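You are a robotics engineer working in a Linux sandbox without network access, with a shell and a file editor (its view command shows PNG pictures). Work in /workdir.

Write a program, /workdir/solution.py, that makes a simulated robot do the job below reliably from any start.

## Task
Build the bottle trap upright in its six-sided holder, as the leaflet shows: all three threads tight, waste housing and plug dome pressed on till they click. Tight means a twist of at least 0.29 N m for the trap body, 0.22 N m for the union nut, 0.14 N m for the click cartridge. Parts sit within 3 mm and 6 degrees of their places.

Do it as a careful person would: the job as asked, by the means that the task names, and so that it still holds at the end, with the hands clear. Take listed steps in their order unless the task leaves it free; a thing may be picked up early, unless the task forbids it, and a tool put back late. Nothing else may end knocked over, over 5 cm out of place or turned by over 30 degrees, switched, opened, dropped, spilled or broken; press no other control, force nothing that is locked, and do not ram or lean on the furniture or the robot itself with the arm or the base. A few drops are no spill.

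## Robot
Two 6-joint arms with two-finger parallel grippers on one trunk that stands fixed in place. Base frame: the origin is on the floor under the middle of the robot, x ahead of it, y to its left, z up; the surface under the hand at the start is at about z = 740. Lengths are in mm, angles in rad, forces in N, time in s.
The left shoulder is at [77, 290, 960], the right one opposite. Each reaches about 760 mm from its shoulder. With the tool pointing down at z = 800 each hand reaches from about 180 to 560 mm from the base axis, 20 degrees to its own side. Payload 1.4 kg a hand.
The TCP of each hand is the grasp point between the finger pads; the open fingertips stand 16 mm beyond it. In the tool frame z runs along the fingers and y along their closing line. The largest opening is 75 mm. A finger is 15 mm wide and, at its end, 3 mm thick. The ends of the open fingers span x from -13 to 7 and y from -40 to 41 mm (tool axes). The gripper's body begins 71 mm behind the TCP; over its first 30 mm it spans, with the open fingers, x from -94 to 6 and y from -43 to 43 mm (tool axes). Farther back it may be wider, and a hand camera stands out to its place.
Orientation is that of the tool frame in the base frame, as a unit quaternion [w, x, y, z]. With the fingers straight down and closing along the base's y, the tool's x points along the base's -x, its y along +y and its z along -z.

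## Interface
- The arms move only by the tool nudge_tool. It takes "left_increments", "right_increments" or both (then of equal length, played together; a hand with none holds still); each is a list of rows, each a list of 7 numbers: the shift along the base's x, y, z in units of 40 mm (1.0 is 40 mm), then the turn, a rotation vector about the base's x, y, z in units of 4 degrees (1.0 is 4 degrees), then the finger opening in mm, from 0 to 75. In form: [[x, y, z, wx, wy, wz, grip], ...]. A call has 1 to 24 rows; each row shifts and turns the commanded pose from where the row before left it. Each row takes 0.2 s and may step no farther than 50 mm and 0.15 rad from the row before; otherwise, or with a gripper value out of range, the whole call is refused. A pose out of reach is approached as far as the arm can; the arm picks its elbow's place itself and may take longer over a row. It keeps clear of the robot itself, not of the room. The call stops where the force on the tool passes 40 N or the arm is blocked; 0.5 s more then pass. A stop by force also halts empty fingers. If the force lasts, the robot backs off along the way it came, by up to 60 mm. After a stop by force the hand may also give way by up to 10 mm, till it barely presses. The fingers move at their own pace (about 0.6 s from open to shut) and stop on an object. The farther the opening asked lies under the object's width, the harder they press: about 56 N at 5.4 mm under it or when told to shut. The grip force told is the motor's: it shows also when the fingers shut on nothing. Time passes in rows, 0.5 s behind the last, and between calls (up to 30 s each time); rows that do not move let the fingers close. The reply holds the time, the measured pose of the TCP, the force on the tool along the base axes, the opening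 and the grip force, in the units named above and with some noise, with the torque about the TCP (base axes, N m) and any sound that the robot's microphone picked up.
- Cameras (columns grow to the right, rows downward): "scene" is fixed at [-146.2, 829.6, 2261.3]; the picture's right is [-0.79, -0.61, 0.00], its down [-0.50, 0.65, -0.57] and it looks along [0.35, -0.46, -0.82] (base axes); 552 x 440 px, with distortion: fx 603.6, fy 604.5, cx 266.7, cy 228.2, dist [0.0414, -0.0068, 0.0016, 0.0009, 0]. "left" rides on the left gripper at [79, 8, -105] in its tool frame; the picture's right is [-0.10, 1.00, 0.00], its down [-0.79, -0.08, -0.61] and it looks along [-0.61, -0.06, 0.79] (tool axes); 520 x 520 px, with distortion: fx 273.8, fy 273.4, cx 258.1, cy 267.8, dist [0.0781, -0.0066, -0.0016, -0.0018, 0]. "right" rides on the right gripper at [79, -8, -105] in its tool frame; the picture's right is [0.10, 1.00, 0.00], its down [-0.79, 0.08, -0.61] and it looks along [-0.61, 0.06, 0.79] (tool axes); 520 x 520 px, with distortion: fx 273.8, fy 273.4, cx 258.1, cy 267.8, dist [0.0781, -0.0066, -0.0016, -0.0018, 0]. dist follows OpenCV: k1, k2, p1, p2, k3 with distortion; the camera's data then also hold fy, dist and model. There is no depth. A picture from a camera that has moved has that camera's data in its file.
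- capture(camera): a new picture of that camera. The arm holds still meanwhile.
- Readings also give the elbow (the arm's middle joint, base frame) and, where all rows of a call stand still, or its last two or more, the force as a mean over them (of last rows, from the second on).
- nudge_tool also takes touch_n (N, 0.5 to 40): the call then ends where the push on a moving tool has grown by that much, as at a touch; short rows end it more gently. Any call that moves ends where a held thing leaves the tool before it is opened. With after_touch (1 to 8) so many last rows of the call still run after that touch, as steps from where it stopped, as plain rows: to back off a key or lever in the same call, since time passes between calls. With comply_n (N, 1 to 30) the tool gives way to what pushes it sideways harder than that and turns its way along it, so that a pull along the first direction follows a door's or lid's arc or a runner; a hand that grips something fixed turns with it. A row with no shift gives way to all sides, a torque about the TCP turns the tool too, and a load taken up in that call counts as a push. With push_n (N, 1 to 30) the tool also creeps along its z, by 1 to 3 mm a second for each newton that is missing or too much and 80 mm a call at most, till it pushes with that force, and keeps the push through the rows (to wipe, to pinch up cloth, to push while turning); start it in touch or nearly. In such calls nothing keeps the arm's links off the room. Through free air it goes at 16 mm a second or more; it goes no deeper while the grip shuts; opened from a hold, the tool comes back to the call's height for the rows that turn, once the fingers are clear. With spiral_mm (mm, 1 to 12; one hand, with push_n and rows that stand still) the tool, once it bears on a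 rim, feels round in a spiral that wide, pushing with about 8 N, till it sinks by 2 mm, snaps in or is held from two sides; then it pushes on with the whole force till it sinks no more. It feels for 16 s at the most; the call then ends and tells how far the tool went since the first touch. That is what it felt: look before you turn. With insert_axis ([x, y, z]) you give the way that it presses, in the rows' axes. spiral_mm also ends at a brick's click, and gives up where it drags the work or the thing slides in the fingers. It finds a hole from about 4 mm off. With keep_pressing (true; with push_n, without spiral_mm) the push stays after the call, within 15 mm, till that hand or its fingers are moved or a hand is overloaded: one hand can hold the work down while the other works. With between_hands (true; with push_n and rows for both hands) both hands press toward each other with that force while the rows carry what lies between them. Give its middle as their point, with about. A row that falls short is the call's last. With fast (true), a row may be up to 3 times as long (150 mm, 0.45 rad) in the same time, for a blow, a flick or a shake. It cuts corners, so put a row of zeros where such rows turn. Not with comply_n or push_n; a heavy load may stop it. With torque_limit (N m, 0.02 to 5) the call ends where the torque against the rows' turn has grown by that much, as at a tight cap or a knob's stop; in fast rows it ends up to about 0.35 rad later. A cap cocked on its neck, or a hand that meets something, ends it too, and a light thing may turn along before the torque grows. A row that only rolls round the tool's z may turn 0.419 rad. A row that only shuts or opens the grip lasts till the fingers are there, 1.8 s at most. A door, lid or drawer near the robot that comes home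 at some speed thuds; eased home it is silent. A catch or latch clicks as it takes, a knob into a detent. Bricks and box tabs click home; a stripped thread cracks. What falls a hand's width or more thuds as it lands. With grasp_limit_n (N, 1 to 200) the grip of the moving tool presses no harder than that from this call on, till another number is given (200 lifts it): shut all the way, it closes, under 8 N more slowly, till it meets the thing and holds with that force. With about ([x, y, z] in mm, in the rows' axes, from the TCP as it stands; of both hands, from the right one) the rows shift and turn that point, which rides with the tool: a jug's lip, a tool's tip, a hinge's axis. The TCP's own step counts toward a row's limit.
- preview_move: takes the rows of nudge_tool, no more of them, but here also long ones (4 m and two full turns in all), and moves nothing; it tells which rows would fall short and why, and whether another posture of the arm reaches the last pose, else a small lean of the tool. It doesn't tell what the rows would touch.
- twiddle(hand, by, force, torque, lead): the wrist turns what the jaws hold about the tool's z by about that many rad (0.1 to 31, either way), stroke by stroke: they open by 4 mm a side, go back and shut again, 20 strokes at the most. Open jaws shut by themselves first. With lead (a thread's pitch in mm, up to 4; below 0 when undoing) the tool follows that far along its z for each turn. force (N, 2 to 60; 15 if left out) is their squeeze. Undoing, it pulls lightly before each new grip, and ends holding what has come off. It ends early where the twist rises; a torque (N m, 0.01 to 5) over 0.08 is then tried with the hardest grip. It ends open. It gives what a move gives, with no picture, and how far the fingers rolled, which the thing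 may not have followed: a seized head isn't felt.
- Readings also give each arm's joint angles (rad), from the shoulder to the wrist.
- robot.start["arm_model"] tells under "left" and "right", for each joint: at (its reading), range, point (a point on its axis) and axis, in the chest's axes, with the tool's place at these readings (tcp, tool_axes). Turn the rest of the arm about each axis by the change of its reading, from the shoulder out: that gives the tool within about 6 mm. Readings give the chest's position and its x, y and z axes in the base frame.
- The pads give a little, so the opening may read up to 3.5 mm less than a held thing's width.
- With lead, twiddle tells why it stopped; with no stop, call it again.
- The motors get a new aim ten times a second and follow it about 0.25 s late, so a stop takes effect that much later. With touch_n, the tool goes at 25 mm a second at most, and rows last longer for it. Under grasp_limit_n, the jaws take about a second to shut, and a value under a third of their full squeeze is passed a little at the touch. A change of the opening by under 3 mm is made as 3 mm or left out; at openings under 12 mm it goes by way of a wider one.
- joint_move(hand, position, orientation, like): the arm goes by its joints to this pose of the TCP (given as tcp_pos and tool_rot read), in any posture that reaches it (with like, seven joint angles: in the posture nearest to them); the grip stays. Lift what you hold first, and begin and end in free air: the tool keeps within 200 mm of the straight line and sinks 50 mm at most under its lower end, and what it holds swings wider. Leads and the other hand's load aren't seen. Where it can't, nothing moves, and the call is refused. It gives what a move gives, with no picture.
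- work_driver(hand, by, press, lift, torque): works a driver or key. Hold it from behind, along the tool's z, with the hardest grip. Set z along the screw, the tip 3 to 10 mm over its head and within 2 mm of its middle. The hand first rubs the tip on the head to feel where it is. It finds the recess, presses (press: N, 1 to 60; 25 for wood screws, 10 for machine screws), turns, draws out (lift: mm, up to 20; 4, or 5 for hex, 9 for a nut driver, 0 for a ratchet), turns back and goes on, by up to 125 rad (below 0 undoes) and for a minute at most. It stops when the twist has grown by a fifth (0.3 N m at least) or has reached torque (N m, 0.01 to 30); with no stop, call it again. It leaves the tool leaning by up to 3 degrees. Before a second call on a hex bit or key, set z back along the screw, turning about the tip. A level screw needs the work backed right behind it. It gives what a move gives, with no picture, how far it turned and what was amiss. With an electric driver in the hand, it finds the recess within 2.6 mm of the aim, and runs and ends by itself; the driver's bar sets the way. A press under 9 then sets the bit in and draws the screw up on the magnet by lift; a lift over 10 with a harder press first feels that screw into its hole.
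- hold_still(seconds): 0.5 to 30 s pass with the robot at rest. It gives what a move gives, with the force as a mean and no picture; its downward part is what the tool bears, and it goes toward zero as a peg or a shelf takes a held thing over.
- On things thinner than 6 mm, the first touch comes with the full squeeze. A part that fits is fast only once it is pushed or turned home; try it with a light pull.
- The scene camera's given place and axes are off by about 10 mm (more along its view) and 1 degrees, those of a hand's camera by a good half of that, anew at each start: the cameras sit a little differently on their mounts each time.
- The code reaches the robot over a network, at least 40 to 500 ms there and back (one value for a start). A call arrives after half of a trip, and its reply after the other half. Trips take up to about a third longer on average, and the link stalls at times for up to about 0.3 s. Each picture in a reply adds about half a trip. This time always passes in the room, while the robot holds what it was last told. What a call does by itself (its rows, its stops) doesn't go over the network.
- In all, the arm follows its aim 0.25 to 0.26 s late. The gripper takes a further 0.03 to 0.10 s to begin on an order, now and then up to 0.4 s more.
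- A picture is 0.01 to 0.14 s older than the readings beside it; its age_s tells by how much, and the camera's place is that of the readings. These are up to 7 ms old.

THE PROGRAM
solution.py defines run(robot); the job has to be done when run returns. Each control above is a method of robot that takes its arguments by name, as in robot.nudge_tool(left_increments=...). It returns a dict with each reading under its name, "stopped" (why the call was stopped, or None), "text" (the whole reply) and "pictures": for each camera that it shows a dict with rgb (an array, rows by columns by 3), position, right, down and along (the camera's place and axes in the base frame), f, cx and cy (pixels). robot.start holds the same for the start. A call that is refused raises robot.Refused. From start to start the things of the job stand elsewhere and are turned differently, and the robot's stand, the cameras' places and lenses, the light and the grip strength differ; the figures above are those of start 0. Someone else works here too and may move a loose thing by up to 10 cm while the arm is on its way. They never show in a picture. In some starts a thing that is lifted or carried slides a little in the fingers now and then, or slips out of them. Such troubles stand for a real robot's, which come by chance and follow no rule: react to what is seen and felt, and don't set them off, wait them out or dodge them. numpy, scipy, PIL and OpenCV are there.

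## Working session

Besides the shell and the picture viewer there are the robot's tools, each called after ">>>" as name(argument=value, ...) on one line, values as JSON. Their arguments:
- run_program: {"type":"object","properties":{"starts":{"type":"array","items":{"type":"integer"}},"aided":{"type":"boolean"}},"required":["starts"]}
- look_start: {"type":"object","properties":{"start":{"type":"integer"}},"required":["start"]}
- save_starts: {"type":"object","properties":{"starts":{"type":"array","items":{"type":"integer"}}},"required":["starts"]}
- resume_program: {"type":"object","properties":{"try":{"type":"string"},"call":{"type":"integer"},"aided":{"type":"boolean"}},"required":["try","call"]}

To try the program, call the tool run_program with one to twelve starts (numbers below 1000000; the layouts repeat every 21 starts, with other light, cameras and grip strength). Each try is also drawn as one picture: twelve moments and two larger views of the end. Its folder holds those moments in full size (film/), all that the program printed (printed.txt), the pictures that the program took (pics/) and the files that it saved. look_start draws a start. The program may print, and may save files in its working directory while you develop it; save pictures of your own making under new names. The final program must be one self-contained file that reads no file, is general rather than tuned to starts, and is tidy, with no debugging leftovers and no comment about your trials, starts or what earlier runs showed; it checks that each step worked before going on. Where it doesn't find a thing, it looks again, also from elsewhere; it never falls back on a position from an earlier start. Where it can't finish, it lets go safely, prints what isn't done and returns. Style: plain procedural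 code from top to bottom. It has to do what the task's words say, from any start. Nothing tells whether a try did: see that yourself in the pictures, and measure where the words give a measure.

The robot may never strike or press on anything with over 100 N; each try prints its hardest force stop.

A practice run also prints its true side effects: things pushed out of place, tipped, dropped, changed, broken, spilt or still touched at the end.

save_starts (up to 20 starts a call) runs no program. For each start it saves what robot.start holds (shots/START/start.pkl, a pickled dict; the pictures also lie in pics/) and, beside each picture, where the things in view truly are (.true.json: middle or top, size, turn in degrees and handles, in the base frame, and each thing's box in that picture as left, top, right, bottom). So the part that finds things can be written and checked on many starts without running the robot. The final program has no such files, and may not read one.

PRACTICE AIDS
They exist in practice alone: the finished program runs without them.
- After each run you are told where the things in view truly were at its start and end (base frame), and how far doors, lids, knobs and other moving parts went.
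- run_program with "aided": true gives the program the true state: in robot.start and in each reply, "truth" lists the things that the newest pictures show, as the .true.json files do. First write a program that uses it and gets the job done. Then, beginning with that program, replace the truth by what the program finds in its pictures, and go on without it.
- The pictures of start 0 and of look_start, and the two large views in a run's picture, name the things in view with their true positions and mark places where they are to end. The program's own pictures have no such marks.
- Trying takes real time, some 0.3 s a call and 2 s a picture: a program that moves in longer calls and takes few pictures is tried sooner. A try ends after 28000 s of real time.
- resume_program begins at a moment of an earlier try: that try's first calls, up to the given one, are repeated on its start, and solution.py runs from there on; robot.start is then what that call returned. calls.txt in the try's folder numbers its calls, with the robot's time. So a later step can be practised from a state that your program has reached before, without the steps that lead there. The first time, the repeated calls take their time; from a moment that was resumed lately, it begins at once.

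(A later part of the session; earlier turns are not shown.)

>>> run_program(starts=[96,97,98,99,100,101,102,103,104,105,106,107], aided=true)

```text
start 96: the program ran to its end; ended at 793 s after 612 calls; force stops 1, the hardest at 40 N; side effects: none; picture: runs/068_start96/film.png
truly, at the start (base frame, mm): trap cup middle [748.0, 271.0, 769.0], turned 23.0 degrees; cup seal middle [466.0, -161.0, 756.0], turned -91.0 degrees; dip tube middle [535.0, 270.0, 790.0], turned 67.0 degrees; cone washer middle [462.0, -244.0, 758.0], turned -90.0 degrees; basin gasket middle [364.0, -317.0, 744.0], turned -48.0 degrees; waste strainer middle [386.0, 41.0, 751.0], turned -151.0 degrees; trap body middle [340.0, 181.0, 766.0], turned -10.0 degrees; union nut middle [637.0, 61.0, 752.0], turned 164.0 degrees; waste housing middle [409.0, 378.0, 764.0], turned 4.0 degrees; click cartridge middle [389.0, -304.0, 759.0], turned -93.0 degrees; plug dome middle [576.0, -172.0, 751.0], turned -43.0 degrees
truly, at the end (base frame, mm): trap cup middle [534.0, -31.0, 792.0], turned 94.0 degrees; cup seal middle [550.0, -36.0, 788.0], turned -112.0 degrees; dip tube middle [535.0, 270.0, 790.0], turned 67.0 degrees; cone washer middle [462.0, -244.0, 758.0], turned -90.0 degrees; basin gasket middle [364.0, -317.0, 744.0], turned -48.0 degrees; waste strainer middle [386.0, 41.0, 751.0], turned -151.0 degrees; trap body middle [590.0, -40.0, 777.0], turned 64.0 degrees; union nut middle [637.0, 61.0, 752.0], turned 164.0 degrees; waste housing middle [409.0, 378.0, 764.0], turned 4.0 degrees; click cartridge middle [330.0, -75.0, 751.0], turned 30.0 degrees; plug dome middle [576.0, -172.0, 751.0], turned -43.0 degrees
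the body doesn't get tight: trying again
the body doesn't get tight: trying again
the body doesn't get tight: trying again
Stopped, as the body doesn't get tight. Not done: body, tube, washer, nut, housing, gasket, strainer, cartridge, dome

start 97: the program ran to its end; ended at 1478 s after 1045 calls; force stops 0; side effects: none; picture: runs/068_start97/film.png
truly, at the start (base frame, mm): trap cup middle [456.0, -204.0, 769.0], turned -33.0 degrees; cup seal middle [515.0, -317.0, 756.0], turned -90.0 degrees; dip tube middle [527.0, 190.0, 790.0], turned -65.0 degrees; cone washer middle [515.0, -385.0, 758.0], turned -90.0 degrees; basin gasket middle [468.0, -11.0, 744.0], turned 20.0 degrees; waste strainer middle [399.0, -449.0, 751.0], turned 21.0 degrees; trap body middle [615.0, -6.0, 766.0], turned -22.0 degrees; union nut middle [430.0, 257.0, 752.0], turned -60.0 degrees; waste housing middle [435.0, 155.0, 764.0], turned 42.0 degrees; click cartridge middle [314.0, -336.0, 751.0], turned 84.0 degrees; plug dome middle [672.0, -327.0, 751.0], turned 174.0 degrees
truly, at the end (base frame, mm): trap cup middle [571.0, -150.0, 777.0], turned -30.0 degrees; dip tube middle [571.0, -150.0, 874.0], turned -103.0 degrees; basin gasket middle [571.0, -150.0, 956.0], turned 2.0 degrees; waste strainer middle [571.0, -150.0, 952.0], turned 66.0 degrees; trap body middle [572.0, -142.0, 832.0], turned 84.0 degrees; union nut middle [571.0, -150.0, 868.0], turned -105.0 degrees; waste housing middle [571.0, -150.0, 933.0], turned 14.0 degrees; click cartridge middle [571.0, -150.0, 955.0], turned -173.0 degrees; plug dome middle [571.0, -150.0, 987.0], turned -170.0 degrees
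The trap is built.

start 98: the program ran to its end; ended at 1830 s after 1000 calls; force stops 0; side effects: none; picture: runs/068_start98/film.png
truly, at the start (base frame, mm): trap cup middle [359.0, 132.0, 769.0], turned -26.0 degrees; cup seal middle [462.0, -61.0, 756.0], turned -92.0 degrees; dip tube middle [460.0, 485.0, 790.0], turned -129.0 degrees; cone washer middle [465.0, -135.0, 758.0], turned -90.0 degrees; basin gasket middle [669.0, -235.0, 744.0], turned 137.0 degrees; waste strainer middle [583.0, -170.0, 751.0], turned 90.0 degrees; trap body middle [520.0, 277.0, 766.0], turned 152.0 degrees; union nut middle [654.0, 381.0, 752.0], turned -98.0 degrees; waste housing middle [544.0, 430.0, 764.0], turned 10.0 degrees; click cartridge middle [435.0, -354.0, 751.0], turned -174.0 degrees; plug dome middle [326.0, -179.0, 751.0], turned 114.0 degrees
truly, at the end (base frame, mm): trap cup middle [521.0, 100.0, 777.0], turned -30.0 degrees; dip tube middle [521.0, 101.0, 874.0], turned 165.0 degrees; basin gasket middle [522.0, 101.0, 956.0], turned 157.0 degrees; waste strainer middle [522.0, 101.0, 952.0], turned 124.0 degrees; trap body middle [523.0, 108.0, 832.0], turned 77.0 degrees; union nut middle [521.0, 100.0, 868.0], turned -139.0 degrees; waste housing middle [521.0, 101.0, 933.0], turned -30.0 degrees; click cartridge middle [521.0, 101.0, 955.0], turned -154.0 degrees; plug dome middle [521.0, 101.0, 987.0], turned 151.0 degrees
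The trap is built.

start 99: the program ran to its end; ended at 1165 s after 656 calls; force stops 0; side effects: none; picture: runs/068_start99/film.png
truly, at the start (base frame, mm): trap cup middle [501.0, 322.0, 769.0], turned 36.0 degrees; cup seal middle [467.0, -69.0, 756.0], turned -91.0 degrees; dip tube middle [410.0, 530.0, 790.0], turned -35.0 degrees; cone washer middle [461.0, -156.0, 758.0], turned -91.0 degrees; basin gasket middle [605.0, -370.0, 744.0], turned 109.0 degrees; waste strainer middle [661.0, -137.0, 751.0], turned -71.0 degrees; trap body middle [301.0, 142.0, 766.0], turned 86.0 degrees; union nut middle [401.0, 58.0, 752.0], turned -139.0 degrees; waste housing middle [586.0, 233.0, 764.0], turned -177.0 degrees; click cartridge middle [584.0, 21.0, 751.0], turned -152.0 degrees; plug dome middle [373.0, -339.0, 751.0], turned 124.0 degrees
truly, at the end (base frame, mm): trap cup middle [520.0, 100.0, 777.0], turned 90.0 degrees; cup seal middle [509.0, 79.0, 788.0], turned -32.0 degrees; dip tube middle [410.0, 530.0, 790.0], turned -35.0 degrees; cone washer middle [272.0, -6.0, 744.0], turned -68.0 degrees; basin gasket middle [516.0, 103.0, 813.0], turned 132.0 degrees; waste strainer middle [661.0, -137.0, 751.0], turned -71.0 degrees; trap body middle [301.0, 142.0, 766.0], turned 86.0 degrees; union nut middle [401.0, 58.0, 752.0], turned -139.0 degrees; waste housing middle [586.0, 233.0, 764.0], turned -177.0 degrees; click cartridge middle [584.0, 21.0, 751.0], turned -152.0 degrees; plug dome middle [373.0, -339.0, 751.0], turned 124.0 degrees
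the cup slipped out of the fingers: trying again
the seal slipped out of the fingers: trying again
the seal can't be picked up: trying again
the seal doesn't sit in its place: trying again
the seal isn't to be found: trying again
the seal isn't to be found: trying again
Stopped, as the seal isn't to be found. Not done: seal, body, tube, washer, nut, housing, gasket, strainer, cartridge, dome

start 100: the program ran to its end; ended at 1487 s after 1039 calls; force stops 0; side effects: none; picture: runs/068_start100/film.png
truly, at the start (base frame, mm): trap cup middle [665.0, 25.0, 769.0], turned -127.0 degrees; cup seal middle [352.0, -305.0, 756.0], turned -135.0 degrees; dip tube middle [467.0, -5.0, 790.0], turned 70.0 degrees; cone washer middle [305.0, -353.0, 758.0], turned -134.0 degrees; basin gasket middle [531.0, -613.0, 744.0], turned -116.0 degrees; trap body middle [475.0, -131.0, 766.0], turned 95.0 degrees; union nut middle [650.0, -86.0, 752.0], turned 148.0 degrees; waste housing middle [659.0, -201.0, 764.0], turned -102.0 degrees; click cartridge middle [434.0, -478.0, 751.0], turned 21.0 degrees; plug dome middle [448.0, -371.0, 751.0], turned 103.0 degrees
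truly, at the end (base frame, mm): trap cup middle [509.0, -226.0, 777.0], turned 165.0 degrees; dip tube middle [509.0, -226.0, 874.0], turned 39.0 degrees; basin gasket middle [508.0, -226.0, 956.0], turned -75.0 degrees; waste strainer middle [508.0, -225.0, 952.0], turned 139.0 degrees; trap body middle [512.0, -218.0, 832.0], turned 75.0 degrees; union nut middle [509.0, -226.0, 868.0], turned 140.0 degrees; waste housing middle [509.0, -226.0, 932.0], turned -125.0 degrees; click cartridge middle [509.0, -226.0, 955.0], turned 131.0 degrees; plug dome middle [509.0, -226.0, 987.0], turned 128.0 degrees
The trap is built.

start 101: the program ran to its end; ended at 1938 s after 1077 calls; force stops 0; side effects: none; picture: runs/068_start101/film.png
truly, at the start (base frame, mm): trap cup middle [582.0, 221.0, 769.0], turned -102.0 degrees; cup seal middle [465.0, -167.0, 756.0], turned -90.0 degrees; dip tube middle [466.0, 90.0, 790.0], turned -87.0 degrees; cone washer middle [468.0, -236.0, 758.0], turned -89.0 degrees; basin gasket middle [549.0, -117.0, 744.0], turned 114.0 degrees; waste strainer middle [454.0, -453.0, 751.0], turned 61.0 degrees; trap body middle [322.0, 278.0, 766.0], turned 124.0 degrees; union nut middle [347.0, -34.0, 752.0], turned -46.0 degrees; waste housing middle [407.0, 401.0, 764.0], turned -82.0 degrees; click cartridge middle [573.0, -223.0, 751.0], turned -142.0 degrees; plug dome middle [648.0, -441.0, 751.0], turned 19.0 degrees
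truly, at the end (base frame, mm): trap cup middle [520.0, 1.0, 777.0], turned -150.0 degrees; dip tube middle [520.0, 1.0, 874.0], turned -101.0 degrees; basin gasket middle [521.0, 1.0, 956.0], turned 129.0 degrees; waste strainer middle [520.0, 0.0, 952.0], turned 105.0 degrees; trap body middle [528.0, 5.0, 832.0], turned 29.0 degrees; union nut middle [520.0, 0.0, 868.0], turned -61.0 degrees; waste housing middle [520.0, 1.0, 932.0], turned -130.0 degrees; click cartridge middle [520.0, 1.0, 955.0], turned 89.0 degrees; plug dome middle [520.0, 1.0, 987.0], turned 67.0 degrees
The trap is built.

start 102: the program ran to its end; ended at 2079 s after 1091 calls; force stops 1, the hardest at 43 N; side effects: none; picture: runs/068_start102/film.png
truly, at the start (base frame, mm): trap cup middle [498.0, 173.0, 769.0], turned 74.0 degrees; cup seal middle [465.0, -267.0, 756.0], turned -90.0 degrees; dip tube middle [438.0, 327.0, 790.0], turned -125.0 degrees; cone washer middle [465.0, -343.0, 758.0], turned -93.0 degrees; basin gasket middle [378.0, -384.0, 744.0], turned -154.0 degrees; waste strainer middle [620.0, -434.0, 751.0], turned -120.0 degrees; trap body middle [389.0, 166.0, 766.0], turned 91.0 degrees; union nut middle [546.0, 53.0, 752.0], turned -64.0 degrees; waste housing middle [592.0, 291.0, 764.0], turned 80.0 degrees; click cartridge middle [636.0, -319.0, 751.0], turned 142.0 degrees; plug dome middle [583.0, -235.0, 751.0], turned 31.0 degrees
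truly, at the end (base frame, mm): trap cup middle [520.0, -100.0, 777.0], turned 27.0 degrees; cup seal middle [519.0, -100.0, 794.0], turned -149.0 degrees; dip tube middle [521.0, -100.0, 874.0], turned -173.0 degrees; basin gasket middle [521.0, -100.0, 956.0], turned -131.0 degrees; waste strainer middle [303.0, -170.0, 760.0], turned -91.0 degrees; trap body middle [528.0, -96.0, 832.0], turned 25.0 degrees; union nut middle [520.0, -100.0, 868.0], turned -77.0 degrees; waste housing middle [521.0, -100.0, 933.0], turned -50.0 degrees; click cartridge middle [679.0, -244.0, 751.0], turned 75.0 degrees; plug dome middle [583.0, -235.0, 751.0], turned 31.0 degrees
the strainer slipped out of the fingers: trying again
the strainer isn't to be found: trying again
the strainer isn't to be found: trying again
the strainer isn't to be found: trying again
the strainer isn't to be found: trying again
Stopped, as the strainer is out of reach. Not done: strainer, cartridge, dome

start 103: the program ran to its end; ended at 1520 s after 1016 calls; force stops 0; side effects: none; picture: runs/068_start103/film.png
truly, at the start (base frame, mm): trap cup middle [647.0, 428.0, 769.0], turned 82.0 degrees; cup seal middle [465.0, -67.0, 756.0], turned -90.0 degrees; dip tube middle [522.0, 420.0, 790.0], turned -92.0 degrees; cone washer middle [463.0, -145.0, 758.0], turned -93.0 degrees; basin gasket middle [607.0, -31.0, 744.0], turned -7.0 degrees; waste strainer middle [302.0, -277.0, 751.0], turned 104.0 degrees; trap body middle [423.0, 502.0, 766.0], turned 141.0 degrees; union nut middle [358.0, 261.0, 752.0], turned 175.0 degrees; waste housing middle [365.0, 160.0, 764.0], turned -86.0 degrees; click cartridge middle [410.0, 5.0, 751.0], turned -144.0 degrees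; plug dome middle [616.0, -311.0, 751.0], turned 50.0 degrees
truly, at the end (base frame, mm): trap cup middle [521.0, 100.0, 777.0], turned 30.0 degrees; dip tube middle [521.0, 101.0, 874.0], turned -133.0 degrees; basin gasket middle [521.0, 101.0, 956.0], turned -37.0 degrees; waste strainer middle [520.0, 101.0, 952.0], turned 140.0 degrees; trap body middle [519.0, 108.0, 832.0], turned 104.0 degrees; union nut middle [521.0, 100.0, 868.0], turned 150.0 degrees; waste housing middle [521.0, 101.0, 933.0], turned -77.0 degrees; click cartridge middle [521.0, 101.0, 955.0], turned 157.0 degrees; plug dome middle [521.0, 101.0, 987.0], turned -138.0 degrees
The trap is built.

start 104: the program ran to its end; ended at 1646 s after 1167 calls; force stops 0; side effects: none; picture: runs/068_start104/film.png
truly, at the start (base frame, mm): trap cup middle [377.0, -185.0, 769.0], turned -69.0 degrees; cup seal middle [357.0, -308.0, 756.0], turned -136.0 degrees; dip tube middle [686.0, 96.0, 790.0], turned 88.0 degrees; cone washer middle [304.0, -354.0, 758.0], turned -135.0 degrees; basin gasket middle [569.0, -334.0, 744.0], turned -137.0 degrees; waste strainer middle [432.0, -448.0, 751.0], turned 163.0 degrees; trap body middle [537.0, -18.0, 766.0], turned 106.0 degrees; union nut middle [445.0, -110.0, 752.0], turned -74.0 degrees; waste housing middle [657.0, -81.0, 764.0], turned -72.0 degrees; click cartridge middle [314.0, -132.0, 751.0], turned -143.0 degrees; plug dome middle [419.0, -580.0, 751.0], turned 13.0 degrees; leaflet middle [717.0, -433.0, 873.0], turned -127.0 degrees
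truly, at the end (base frame, mm): trap cup middle [510.0, -226.0, 777.0], turned -75.0 degrees; dip tube middle [509.0, -227.0, 874.0], turned 15.0 degrees; basin gasket middle [510.0, -228.0, 956.0], turned -126.0 degrees; waste strainer middle [509.0, -227.0, 952.0], turned -136.0 degrees; trap body middle [518.0, -224.0, 832.0], turned 16.0 degrees; union nut middle [510.0, -226.0, 868.0], turned -99.0 degrees; waste housing middle [509.0, -227.0, 932.0], turned -62.0 degrees; click cartridge middle [509.0, -227.0, 955.0], turned -165.0 degrees; plug dome middle [509.0, -227.0, 987.0], turned 68.0 degrees
the washer doesn't show over the tube: trying again
The trap is built.

start 105: the program ran to its end; ended at 1780 s after 1057 calls; force stops 0; side effects: none; picture: runs/068_start105/film.png
truly, at the start (base frame, mm): trap cup middle [625.0, -140.0, 769.0], turned -100.0 degrees; cup seal middle [465.0, -167.0, 756.0], turned -90.0 degrees; dip tube middle [521.0, 242.0, 790.0], turned -168.0 degrees; cone washer middle [465.0, -246.0, 758.0], turned -94.0 degrees; basin gasket middle [527.0, -456.0, 744.0], turned 50.0 degrees; waste strainer middle [648.0, -352.0, 751.0], turned -124.0 degrees; trap body middle [323.0, 280.0, 766.0], turned -175.0 degrees; union nut middle [422.0, -81.0, 752.0], turned -147.0 degrees; waste housing middle [505.0, 324.0, 764.0], turned 59.0 degrees; click cartridge middle [747.0, -283.0, 751.0], turned 42.0 degrees; plug dome middle [298.0, -276.0, 751.0], turned -166.0 degrees
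truly, at the end (base frame, mm): trap cup middle [520.0, 0.0, 777.0], turned -91.0 degrees; dip tube middle [521.0, 0.0, 874.0], turned 166.0 degrees; basin gasket middle [520.0, 0.0, 956.0], turned 107.0 degrees; waste strainer middle [521.0, 0.0, 952.0], turned -92.0 degrees; trap body middle [527.0, 4.0, 832.0], turned 35.0 degrees; union nut middle [520.0, 0.0, 868.0], turned -141.0 degrees; waste housing middle [521.0, 0.0, 933.0], turned 28.0 degrees; click cartridge middle [521.0, 0.0, 955.0], turned 118.0 degrees; plug dome middle [521.0, 0.0, 987.0], turned -123.0 degrees
the cartridge slipped out of the fingers: trying again
The trap is built.

start 106: the program ran to its end; ended at 1375 s after 981 calls; force stops 0; side effects: none; picture: runs/068_start106/film.png
truly, at the start (base frame, mm): trap cup middle [553.0, 189.0, 769.0], turned -149.0 degrees; cup seal middle [465.0, -167.0, 756.0], turned -90.0 degrees; dip tube middle [598.0, 370.0, 790.0], turned 178.0 degrees; cone washer middle [469.0, -237.0, 758.0], turned -91.0 degrees; basin gasket middle [352.0, -49.0, 744.0], turned 95.0 degrees; waste strainer middle [397.0, 38.0, 751.0], turned -173.0 degrees; trap body middle [317.0, 142.0, 766.0], turned 79.0 degrees; union nut middle [507.0, 373.0, 752.0], turned 146.0 degrees; waste housing middle [463.0, 271.0, 764.0], turned -91.0 degrees; click cartridge middle [644.0, -232.0, 751.0], turned 151.0 degrees; plug dome middle [672.0, -415.0, 751.0], turned 20.0 degrees; leaflet middle [755.0, 76.0, 873.0], turned -85.0 degrees
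truly, at the end (base frame, mm): dip tube middle [520.0, -1.0, 874.0], turned 143.0 degrees; basin gasket middle [520.0, -1.0, 956.0], turned 102.0 degrees; waste strainer middle [520.0, -1.0, 952.0], turned 173.0 degrees; trap body middle [527.0, 4.0, 832.0], turned 35.0 degrees; union nut middle [520.0, 0.0, 868.0], turned 97.0 degrees; waste housing middle [520.0, -1.0, 933.0], turned -124.0 degrees; click cartridge middle [520.0, -1.0, 955.0], turned -164.0 degrees; plug dome middle [520.0, -1.0, 987.0], turned 69.0 degrees
The trap is built.

start 107: the program ran to its end; ended at 1514 s after 1020 calls; force stops 0; side effects: none; picture: runs/068_start107/film.png
truly, at the start (base frame, mm): trap cup middle [345.0, 480.0, 769.0], turned 66.0 degrees; cup seal middle [460.0, -67.0, 756.0], turned -90.0 degrees; dip tube middle [500.0, 250.0, 790.0], turned -41.0 degrees; cone washer middle [465.0, -135.0, 758.0], turned -90.0 degrees; basin gasket middle [271.0, -179.0, 744.0], turned 97.0 degrees; trap body middle [365.0, 134.0, 766.0], turned -43.0 degrees; union nut middle [499.0, 351.0, 752.0], turned 89.0 degrees; waste housing middle [709.0, 383.0, 764.0], turned -10.0 degrees; click cartridge middle [545.0, -31.0, 751.0], turned -23.0 degrees; plug dome middle [347.0, -50.0, 751.0], turned -135.0 degrees
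truly, at the end (base frame, mm): trap cup middle [521.0, 100.0, 777.0], turned 30.0 degrees; dip tube middle [521.0, 100.0, 874.0], turned -68.0 degrees; basin gasket middle [521.0, 101.0, 956.0], turned 157.0 degrees; waste strainer middle [522.0, 101.0, 952.0], turned -97.0 degrees; trap body middle [527.0, 106.0, 832.0], turned 43.0 degrees; union nut middle [521.0, 100.0, 868.0], turned 64.0 degrees; waste housing middle [521.0, 100.0, 933.0], turned -46.0 degrees; click cartridge middle [521.0, 100.0, 955.0], turned 125.0 degrees; plug dome middle [521.0, 100.0, 987.0], turned -113.0 degrees
The trap is built.
```

```bash
cd /workdir/dev; ./sm.sh 068_start{96,97,98,99,100,101,102,103,104,105,106,107}
```

```text
068_start96 | 86 CUP mv:cartridge l8 l8 L s.63 | 193 SEAL s.50 PR l3 s.50 PR l2 s.45 PR l4 s.47 | 287 BODY L s.55 F!352 TR@416 TR@479 TR@540 TR@611 | END 612 cpu131
068_start97 | 86 CUP L s.74 | 132 SEAL s.54 s.55 | 169 BODY mv:body L L s.69 738deg s.71 | 331 TUBE L s.71 | 386 WASHER l5 l3 L s.70 | 505 NUT L s.69 741deg s.72 | 650 HOUSING L click s.67 | 709 GASKET s.52 s.52 | 757 STRAINER L s.59 | 814 CARTRIDGE L s.62 1440deg s.65 | 962 DOME L click s.57 | END 1045 cpu160
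068_start98 | 89 CUP FIND@92 miss@102 L s.72 | 154 SEAL s.51 s.53 | 202 BODY L s.64 741deg s.59 | 321 TUBE L s.52 | 378 WASHER L s.66 | 449 NUT L s.70 737deg s.57 | 579 HOUSING L click s.60 | 659 GASKET s.49 s.46 | 702 STRAINER L s.56 | 758 CARTRIDGE L s.72 1474deg s.59 | 936 DOME L click s.54 | END 1000 cpu167
068_start99 | 85 CUP !101 TR@101 | 101 CUP FIND@101 mv:cup L L s.75 | 188 SEAL !201 TR@201 | 201 SEAL FIND@201 miss@263 miss@289 mv:seal miss@302 miss@322 mv:seal miss@338 mv:seal l2 FIND@373 miss@425 mv:seal l8 TR@457 | 457 SEAL s.21 s.23 s.22 s.18 s.18 TR@514 | 514 SEAL FIND@514 TR@562 | 562 SEAL FIND@562 TR@610 | 610 SEAL FIND@610 TR@654 | END 656 cpu744
068_start100 | 88 CUP L s.56 | 145 SEAL s.54 s.56 | 180 BODY mv:body l11 L s.64 739deg s.70 | 328 TUBE L s.56 | 376 WASHER L s.61 | 437 NUT L s.68 738deg s.70 | 564 HOUSING L click s.62 | 636 GASKET s.59 s.60 | 681 STRAINER mv:strainer L L s.65 | 774 CARTRIDGE mv:cartridge L L s.68 1460deg s.58 | 976 DOME L click s.52 | END 1039 cpu175
068_start101 | 96 CUP L s.77 | 149 SEAL s.51 s.51 | 184 BODY L s.58 743deg s.56 | 297 TUBE L s.64 | 370 WASHER L s.83 | 433 NUT L s.66 735deg s.77 | 555 HOUSING L click s.60 | 623 GASKET s.50 s.52 | 664 STRAINER L s.63 | 711 CARTRIDGE mv:cartridge miss@722 mv:cartridge L l22 l22 l22 l22 L s.62 1479deg s.49 | 1001 DOME L click s.54 | END 1077 cpu184
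068_start102 | 86 CUP L s.67 | 149 SEAL s.48 s.48 | 190 BODY L s.60 739deg s.70 | 278 TUBE L s.66 | 342 WASHER L s.59 | 403 NUT l20 l21 l22 l20 L s.64 736deg s.71 | 624 HOUSING mv:housing l10 L click s.62 | 710 GASKET FIND@714 miss@725 F!741 s.52 s.52 | 762 STRAINER !786 TR@786 | 786 STRAINER FIND@786 mv:strainer l11 FIND@834 TR@884 | 884 STRAINER FIND@884 TR@933 | 933 STRAINER FIND@933 TR@985 | 985 STRAINER FIND@985 TR@1037 | 1037 STRAINER FIND@1037 mv:strainer TR@1089 | END 1091 cpu672
068_start103 | 85 CUP l6 L s.71 | 162 SEAL s.52 s.52 | 190 BODY L s.58 734deg s.72 | 288 TUBE L s.58 | 355 WASHER L s.64 | 410 NUT L s.65 735deg s.66 | 515 HOUSING L click s.67 | 586 GASKET miss@605 FIND@607 miss@619 s.54 s.55 | 661 STRAINER L s.62 | 715 CARTRIDGE mv:cartridge l10 L s.67 1463deg s.65 | 923 DOME mv:dome l8 L click s.46 | END 1016 cpu204
068_start104 | 88 CUP L s.75 | 140 SEAL s.54 PR L s.51 PR l13 s.51 s.49 s.50 | 224 BODY mv:body l8 L s.61 737deg s.69 | 361 TUBE mv:tube L L s.55 | 466 WASHER l8 l4 l11 TR@552 L | 567 WASHER L s.67 | 634 NUT L s.68 738deg s.74 | 762 HOUSING FIND@764 miss@775 L click s.62 | 841 GASKET s.58 s.58 | 883 STRAINER L s.68 | 935 CARTRIDGE L s.68 1457deg s.68 | 1101 DOME L click s.60 | END 1167 cpu200
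068_start105 | 88 CUP L s.79 | 140 SEAL s.64 s.64 | 186 BODY L s.71 731deg s.76 | 290 TUBE L s.61 | 346 WASHER L s.80 | 412 NUT L s.74 733deg s.76 | 540 HOUSING L click s.67 | 623 GASKET s.56 s.56 | 666 STRAINER L s.67 | 718 CARTRIDGE mv:cartridge miss@729 mv:cartridge miss@735 mv:cartridge miss@740 mv:cartridge !751 TR@751 | 751 CARTRIDGE FIND@751 mv:cartridge l10 L s.80 1476deg s.67 | 986 DOME L click s.56 | END 1057 cpu173
068_start106 | 90 CUP L s.77 | 155 SEAL s.56 s.54 | 189 BODY L s.57 733deg s.75 | 297 TUBE L s.66 | 358 WASHER L s.78 | 421 NUT L s.74 730deg s.81 | 558 HOUSING L click s.66 | 626 GASKET s.59 s.59 | 660 STRAINER L s.65 | 714 CARTRIDGE mv:cartridge l8 L s.60 1455deg s.70 | 909 DOME L click s.62 | END 981 cpu159
068_start107 | 88 CUP L s.74 | 137 SEAL s.51 s.50 | 178 BODY L s.63 731deg s.66 | 287 TUBE L s.55 | 345 WASHER L s.71 | 409 NUT L s.68 734deg s.63 | 540 HOUSING L click s.62 | 609 GASKET s.54 s.54 | 655 STRAINER mv:strainer l-4 L s.65 | 728 CARTRIDGE mv:cartridge L L s.72 1494deg s.54 | 950 DOME L click s.55 | END 1020 cpu177
```

```bash
cd /workdir/dev && cat lg.sh ms.py && cat src/85_screw.py src/80_press.py
```

```text
#!/bin/bash
# lg.sh RUN from to [pattern to drop]
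awk -v a=$2 -v b=$3 '$1+0>=a && $1+0<=b' /workdir/runs/$1/log.txt | grep -v "${4:-^$}" | sed 's/  */ /g; s/\[ /[/g; s/ \]/]/g' | cut -c1-${W:-200}
import sys,glob,cv2,numpy as np
d=glob.glob(f'/workdir/runs/{sys.argv[1]}*')[0]; a,b=(map(int,sys.argv[2:4]) if len(sys.argv)>2 else (0,99999))
fs=[f for f in sorted(glob.glob(d+'/s[0-9]*.*g')) if a<=int(f.split('/')[-1][1:-4])<=b][:20]
ims=[cv2.resize(cv2.imread(f),(400,400)) for f in fs]; n=min(4,len(ims)); ims+=[0*ims[0]]*(-len(ims)%n)
cv2.imwrite('/workdir/dev/a.png',np.vstack([np.hstack(ims[k:k+n]) for k in range(0,len(ims),n)]))
# ---------------------------------------------------------------- screwing

# For each thread: its pitch, the twist that is asked, and the one that is aimed at, as the readings are rough.
THREADS = {"body": (3.0, 0.29, 0.47), "nut": (3.0, 0.22, 0.43), "cartridge": (1.25, 0.14, 0.28)}


def true_up(hand, pose, others=()):
    """Brings the open hand just to a pose at the tower, by what its camera shows; gives how far off the arm is there."""
    shift = -register(look(hand), others)
    settle(hand, (pose[0] + shift, pose[1]))
    return shift


def close_in(hand, pose, others=()):
    """Takes the open hand to a pose at the tower, guided by its camera; gives how far off the arm is there."""
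    travel(hand, backed(pose, 40))
    go_straight(hand, (pose[0] - register(look(hand), others), pose[1]), 8)
    return true_up(hand, pose, others)


def brace(hand):
    """Holds the housing by its neck, from the side, so that it can't turn along."""
    foot, choices = S.places["housing"][0], []
    for aside in np.arange(0, 51, 5) * DEG:
        R = tool(bearing(foot - shoulder(hand)) - SIDE[hand] * aside, 90 * DEG)
        pose = foot - 2 * UP - 11 * R[:, 2], R
        choices.append((min(slack(hand, pose), slack(hand, backed(pose, 40)), 0.12) + 0.01 * aside, pose))
    S.grip[hand] = 70.0
    close_in(hand, max(choices, key=lambda choice: choice[0])[1])
    set_grip(hand, 0, grasp_limit_n=200)
    if abs(S.gap[hand] - 41) > 4:
        raise Trouble("the housing isn't held by its neck")


def let_loose(hand, opening, strained=True):
    """Takes the strain off the arm, opens the fingers and draws them back."""
    if strained:
        go_straight(hand, here(hand))
    set_grip(hand, opening)
    go_straight(hand, backed(aim(hand)), 10)


def stroke_pose(name, foot, heading, tilt):
    return compose((foot + UP, np.eye(3)), grasp(name, 0, heading, tilt))


def plan_strokes(name, foot, hand, opening):
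    """The lean and the first and last heading for long strokes round a part."""
    nearest, plans = surroundings(obstacles([name])), []
    balls = hand_balls(hand, opening)
    its_balls = arm_balls(OTHER[hand], here(OTHER[hand]), hand_balls(OTHER[hand], 70))
    for tilt in (0, 12, 22, 30, 37, 45, 52, 60, 68, 76):
        run = 0
        for heading in bearing(foot - shoulder(hand)) + np.arange(-110, 111, 5) * DEG:
            pose = stroke_pose(name, foot, heading, tilt * DEG)
            own = arm_balls(hand, pose, balls)
            fine = min(slack(hand, pose), slack(hand, backed(pose, 40)) + 0.04) > 0.1 and nearest(own) > -0.5 and apart(own, its_balls) > 6
            run = run + 1 if fine else 0
            plans.append((min(run, 25) + 0.05 * run - 0.15 * abs(tilt - 22), tilt * DEG, heading, run - 1))
    _, tilt, first, steps = max(plans)
    if steps < 5:
        raise Trouble(f"no room to turn the {name}")
    spare = max(steps - 24, 0) * 2.5 * DEG
    return tilt, first - spare, first - steps * 5 * DEG + spare


def screw(name, hand):
    """Turns a part down its thread, stroke by stroke, till the twist shows that it is tight; gives how far it turned."""
    pitch, asked, wanted = THREADS[name]
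    (foot, axes), width = S.places[name], PARTS[name].grips[0][0]
    length = 2 * np.pi * (foot - seat_pose(name)[0])[2] / pitch
    S.grip[hand] = opening = 40.0 if name == "cartridge" else 72.0
    tilt, first, last = plan_strokes(name, foot, hand, opening)
    middle = (first + last) / 2
    offsets = {middle: close_in(hand, stroke_pose(name, foot, middle, tilt)) + aim(hand)[0] - here(hand)[0]}
    turned_by, idle, twists, best, careful = 0.0, [], [0, 0], 0.0, 0

    def heading():
        return first + wrap(bearing(-aim(hand)[1][:, 0]) - first)

    def foot_after(angle):
        return foot - min(turned_by + max(angle, 0), length) * pitch / (2 * np.pi) * UP

    def turn_to(goal, step, lift=0.0, **options):
        start, known = heading(), sorted(offsets)
        angles = np.linspace(start, goal, int(abs(goal - start) / (step * DEG)) + 2)[1:]
        shifts = np.transpose([np.interp(angles, known, [offsets[angle][k] for angle in known]) for k in range(3)])
        shifts[:-2] += lift * UP
        reply = follow(hand, [stroke_pose(name, foot_after(start - angle) + shift, angle, tilt) for angle, shift in zip(angles, shifts)], **options)
        return reply, start - heading()

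    while best < wanted and turned_by < length + 1.2 * 2 * np.pi and first - last > 15 * DEG:
        if S.grip[hand] or heading() < last + 0.5 * DEG:
            set_grip(hand, opening)
            if "out of reach" in turn_to(first, 6.5, 2.5)[0]["text"]:
                first = min(heading(), first) - 4 * DEG
                continue
            if first not in offsets:
                offsets[first] = true_up(hand, stroke_pose(name, foot_after(0), first, tilt)) + aim(hand)[0] - here(hand)[0]
            set_grip(hand, 0, grasp_limit_n=200)
            if abs(S.gap[hand] - width + 1) > 4:
                first, S.grip[hand] = first - 15 * DEG, opening
                continue
        if careful:
            reply, angle = turn_to(heading() - 1.5 * DEG, 2)
            twists.append(reply[hand + "_torque"][2] - np.median(idle or [0.07]))
            best, careful = max(best, np.mean(twists[-3:])), 4 if twists[-1] > 0.5 * asked else careful - 1
        else:
            near_end = turned_by + first - last > length - np.pi / 2
            reply, angle = turn_to(last, 2.5 if near_end else 5, torque_limit=0.5 * wanted)
            careful = 4 if reply["stopped"] or reply[hand + "_torque"][2] > np.median(idle or [0.07]) + asked else 0
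            idle += [reply[hand + "_torque"][2]] * (not careful and not near_end)
        turned_by += angle
        S.places[name] = foot_after(0), rz(-turned_by) @ axes
        if "out of reach" in reply["text"]:
            last = heading() + 4 * DEG
    let_loose(hand, opening)
    if best < asked + 0.04:
        raise Trouble(f"the {name} doesn't get tight")
    return turned_by
# ---------------------------------------------------------------- pressing

STIFFNESS = np.array([370, 370, 370, 16, 16, 16.0])  # of the joints, in N m per rad


def jacobian(hand, q):
    """How the finger pads shift and turn with each joint."""
    before = forward(hand, q)
    after = [forward(hand, q + nudge) for nudge in 1e-4 * np.eye(6)]
    return np.array([np.r_[place(pose, PAD) - place(before, PAD), turn_vector(pose[1] @ before[1].T)] for pose in after]).T / 1e-4


def press(hand, most):
    """Pushes the held part straight down, harder and harder till it clicks, and eases off; tells whether it clicked.

    The soft joints are wound up for each force, so that the tool neither slides nor tips.
    """
    goal, rest = here(hand), inverse(hand, S.read[hand], loose=True)
    J, weight, errors = jacobian(hand, rest), weight_torques(hand, rest), S.errors[hand]
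    per_newton, trim, clicked, resting = J[2] / 1000, np.zeros(6), False, S.read[hand][0][2]

    def wind_up(force):
        torques = force * per_newton
        return forward(hand, rest + trim - torques / STIFFNESS + joint_errors(weight, errors) - joint_errors(weight + torques, errors))

    for force in np.arange(3.0, 2 * most, 2.0):
        reply = send(hand, [wind_up(force)])
        felt = reply[hand + "_contact_force"][2]
        pose = real_pose(hand, inverse(hand, S.read[hand], loose=True), errors, weight + felt * per_newton)
        miss = np.r_[(place(goal, PAD) - place(pose, PAD)) * [1, 1, 0], turn_vector(goal[1] @ pose[1].T)]
        trim += 0.5 * np.linalg.solve(J, miss)
        clicked = "snap" in reply["text"] or "click" in reply["text"]
        if clicked or reply["stopped"] or felt > most:
            break
    for share in np.arange(0.85, -0.1, -0.15):
        if S.read[hand][0][2] > resting + 1 or reply["stopped"]:
            S.command[hand] = S.read[hand]
            break
        trim *= 0.7
        reply = send(hand, [wind_up(max(share, 0) * force)])
    return clicked
```

```bash
cd /workdir/dev && W=190 ./lg.sh 068_start96 193 420 "reg " | head -150; python3 ms.py 068_start96 205 330
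```

```text
 193 see cup 0.63(0.57)/254 moved [0.9 -0.4 -1.3] at [0.9 -0.4 35.7] lean [1.4 -0.1] T[cup [521.0, 0.0] yaw -29.0 tilt 0 z [748.0, 806.0]]
 193 SEAT cup 0.63 [0.9 -0.4 -1.3] [1.4 -0.1]
 193 ===== build_in seal t290 cpu85
 193 direct seal 300 0.55
 193 take seal right 1 [90. 30. 0.] q2 1.50
 197 resting seal 14 0.82/128 [-1.7 2.4 -1.] [-0. 0. -0.] T[seal [466.0, -161.0] yaw -91.0 tilt 0 z [754.0, 758.0]]
 201 resting seal 4 0.74/109 [-0. -1.1 0.4] [0. 0.2 -0.] T[seal [466.0, -161.0] yaw -91.0 tilt 0 z [754.0, 758.0]]
 210 held seal 0.72/106 [-4.2 0. -1.5] [-0.3 -0.8 0.2] gap 5.0 T[seal [464.0, -175.0] yaw -93.0 tilt 0 z [803.0, 808.0]]
 210 taken True gap 5.0
 210 ===== put_in seal right t315 cpu89
 213 watch left [448. 75. 879.]
 215 see cup 0.71(0.66)/334 moved [0.2 0.1 -0.1] at [0.2 0.1 65.9] lean [0.3 0.1] T[cup [521.0, 0.0] yaw -29.0 tilt 0 z [748.0, 806.0]]
 215 see seal 0.66(0.57)/224 moved [-2.6 -2.7 -2.4] at [-4.4 -3.5 85.8] lean [1. 0.7] T[seal [516.0, -4.0] yaw -150.0 tilt 1 z [826.0, 831.0]]
 218 see cup 0.74(0.71)/309 moved [0.1 -0. -0.1] at [0.3 0.1 65.8] lean [0.5 0.1] T[cup [521.0, 0.0] yaw -29.0 tilt 0 z [748.0, 806.0]]
 218 see seal 0.71(0.67)/232 moved [0.2 -0.3 0.5] at [0.6 -0.6 74.8] lean [-0.3 -0.1] T[seal [521.0, -1.0] yaw -150.0 tilt 1 z [815.0, 820.0]]
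 227 see cup 0.68(0.63)/309 moved [0.2 0.1 0.1] at [0.5 0.2 65.9] lean [1. -0.1] T[cup [521.0, 0.0] yaw -29.0 tilt 1 z [748.0, 807.0]]
 227 see seal 0.70(0.66)/230 moved [0.6 -0.6 0.1] at [2. -0.1 72.2] lean [-0.2 -0.1] T[seal [522.0, -1.0] yaw -151.0 tilt 1 z [813.0, 818.0]]
 230 see cup 0.68(0.61)/302 moved [0.2 0. 0.] at [0.7 0.2 65.9] lean [1.4 -0.2] T[cup [521.0, 0.0] yaw -29.0 tilt 1 z [748.0, 807.0]]
 230 see seal 0.70(0.66)/230 moved [0.3 -0.1 0.1] at [2.1 -0. 72.1] lean [-0.4 -0.2] T[seal [523.0, -1.0] yaw -151.0 tilt 1 z [812.0, 818.0]]
 233 see cup 0.67(0.57)/305 moved [0.2 -0.1 -0.] at [0.9 0.1 65.9] lean [1.8 -0.4] T[cup [521.0, 0.0] yaw -29.0 tilt 2 z [748.0, 807.0]]
 233 see seal 0.70(0.66)/230 moved [-0.1 -0.3 0.2] at [2.1 -0.1 72.] lean [-0.5 0.1] T[seal [523.0, -1.0] yaw -151.0 tilt 1 z [812.0, 818.0]]
 236 see cup 0.67(0.58)/307 moved [0. -0. 0.] at [1. 0.1 65.9] lean [1.9 -0.5] T[cup [521.0, 0.0] yaw -29.0 tilt 1 z [748.0, 807.0]]
 236 see seal 0.70(0.65)/230 moved [0.9 -0.8 -0.1] at [2.3 0. 72.1] lean [-0.3 -0.2] T[seal [523.0, -1.0] yaw -151.0 tilt 1 z [813.0, 818.0]]
 238 ===== flatten_ring seal right t344 cpu94
 240 see seal 0.50(0.47)/146 moved [-0.6 -1. 5.5] at [-0.6 -1. 59.5] lean [10.9 -7.1] T[seal [520.0, -1.0] yaw -151.0 tilt 14 z [789.0, 811.0]]
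 240 SEAT seal 0.50 [-0.6 -1. 5.5] [10.9 -7.1]
 240 PRESS RING seal [0.67 -0.44 0.]
 254 lowered 3.0 of 17.0 at [516.9 -1.7 825.3] lag [0.8 -3.5 -6.3] F [-0.5, -0.7, 6.6] T [0.02, 0.18, 0.06] gap 53.3
 258 see seal 0.50(0.47)/148 moved [-0.2 -1. 4.8] at [-0.2 -1. 58.8] lean [6.7 -5.8] T[seal [520.0, 0.0] yaw -152.0 tilt 11 z [791.0, 808.0]]
 258 SEAT seal 0.50 [-0.2 -1. 4.8] [6.7 -5.8]
 258 PRESS RING seal [1.13 -0.98 0.]
 266 lowered 2.5 of 17.0 at [519.7 -0.2 825.] lag [-1.6 -3.3 -5.4] F [-1.5, -1.1, 6.4] T [-0.02, 0.15, 0.05] gap 53.3
 270 see seal 0.45(0.42)/146 moved [-0.9 -0.8 5.2] at [-0.9 -0.8 59.2] lean [5.8 -4.7] T[seal [520.0, 0.0] yaw -151.0 tilt 10 z [792.0, 807.0]]
 270 SEAT seal 0.45 [-0.9 -0.8 5.2] [5.8 -4.7]
 270 PRESS RING seal [1.7 -1.39 0.]
 283 lowered 3.5 of 17.0 at [518.7 -1.8 823.9] lag [-0.6 -2.2 -2.4] F [-3.5, -2.3, 4.6] T [0.04, 0.1, 0.03] gap 53.3
 285 ===== check_seat seal right t389 cpu99
 287 see seal 0.47(0.43)/144 moved [-1. -0.9 5.] at [-1. -0.9 59.] lean [5. -4.] T[seal [520.0, 0.0] yaw -152.0 tilt 9 z [792.0, 806.0]]
 287 SEAT seal 0.47 [-1. -0.9 5.] [5. -4.]
 287 ===== build_in body t389 cpu100
 287 direct body 126 0.59
 287 take body left 0 [-75. 60. 0.] q2 1.75
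 291 resting body 14 0.82/197 [-0.5 0.6 -0.2] [-0.3 -0.2 0.2] T[body [340.0, 181.0] yaw -10.0 tilt 92 z [725.0, 806.0]]
 294 resting body 4 0.84/181 [0.2 -0.6 -0.6] [-0.1 -0.1 -0.1] T[body [340.0, 181.0] yaw -10.0 tilt 92 z [725.0, 806.0]]
 303 held body 0.76/181 [0.7 -0.1 -0.2] [0. 0. 0.] gap 38.9 T[body [337.0, 166.0] yaw -9.0 tilt 92 z [776.0, 856.0]]
 303 taken True gap 38.9
 303 ===== put_in body left t416 cpu103
 306 watch right [446. -99. 849.]
 308 see cup 0.60(0.52)/196 moved [0.3 0.3 -0.3] at [0.3 0.3 65.7] lean [0.5 0.] T[cup [519.0, 0.0] yaw -30.0 tilt 0 z [748.0, 806.0]]
 308 see body 0.50(0.32)/380 moved [1.4 -1.8 -0.9] at [-2.2 2.7 85.1] lean [1.2 -0.9] T[body [523.0, 7.0] yaw 41.0 tilt 0 z [825.0, 898.0]]
 311 see cup 0.62(0.55)/194 moved [-0.3 -0.1 -0.3] at [0. 0.2 65.3] lean [0.4 0.2] T[cup [519.0, 0.0] yaw -30.0 tilt 0 z [748.0, 806.0]]
 311 see body 0.56(0.38)/346 moved [-0.4 0. -1.] at [-0.1 0.6 74.4] lean [-0.3 0.3] T[body [525.0, 6.0] yaw 41.0 tilt 1 z [814.0, 888.0]]
 316 see cup 0.59(0.51)/180 moved [-0. -0. 0.1] at [-0. 0.2 65.4] lean [0.3 0.3] T[cup [519.0, 0.0] yaw -30.0 tilt 0 z [748.0, 806.0]]
 316 see body 0.56(0.35)/323 moved [-0.3 -0.1 -0.2] at [-0.2 -0.3 68.5] lean [-0.1 0.3] T[body [525.0, 5.0] yaw 41.0 tilt 1 z [809.0, 882.0]]
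 323 lowered 4.8 of 6.0 at [515.5 1.3 874.5] lag [-1.1 -0.8 -3.2] F [-1.9, 1.4, 6.6] T [0.21, 0.36, 0.0] gap 38.9
 326 ===== check_seat body left t444 cpu106
 328 see body 0.55(0.50)/385 moved [1.6 -1.9 -0.8] at [1.6 -1.9 97.2] lean [1.2 -1.9] T[body [527.0, 5.0] yaw 39.0 tilt 2 z [802.0, 877.0]]
 328 SEAT body 0.55 [1.6 -1.9 5.2] [1.2 -1.9]
 328 ===== tighten body t444 cpu107
 329 strokes [45. 93. -27.]
 352 !! stopped in row 1 (right hand): the force on the tool passed its limit at 40 N (the readings are from after the stop); the commanded pose is now the measured one stopped in row 1 (rig
 365 send15 at [517.3 1.9 877.1] lag [-3.2 1.2 -0.2] F [-4.9, -6.9, -1.3] T [0.04, -0.15, 0.08] gap 40.0
 369 send15 at [514.6 1.5 875.8] lag [-0.4 1.6 0.5] F [-4.9, -6.5, -0.5] T [-0.01, 0.0, 0.09] gap 39.6
 373 send15 at [515.4 1.4 875.4] lag [-1.2 1.7 0.3] F [-4.6, -4.2, -1.3] T [0.01, -0.03, 0.1] gap 39.6
 377 send15 at [516.8 0.5 875.5] lag [-2.6 2.6 -0.4] F [4.3, 4.4, 3.0] T [-0.01, 0.02, 0.04] gap 38.9
 388 send12 at [518.3 -0.1 875.2] lag [-4.1 3.2 -0.6] F [-4.4, -7.2, 0.9] T [-0.06, -0.13, 0.08] gap 39.6
 416 TROUBLE the body doesn't get tight
 416 ===== tighten body t577 cpu113
 416 strokes [45. 93. -27.]
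```

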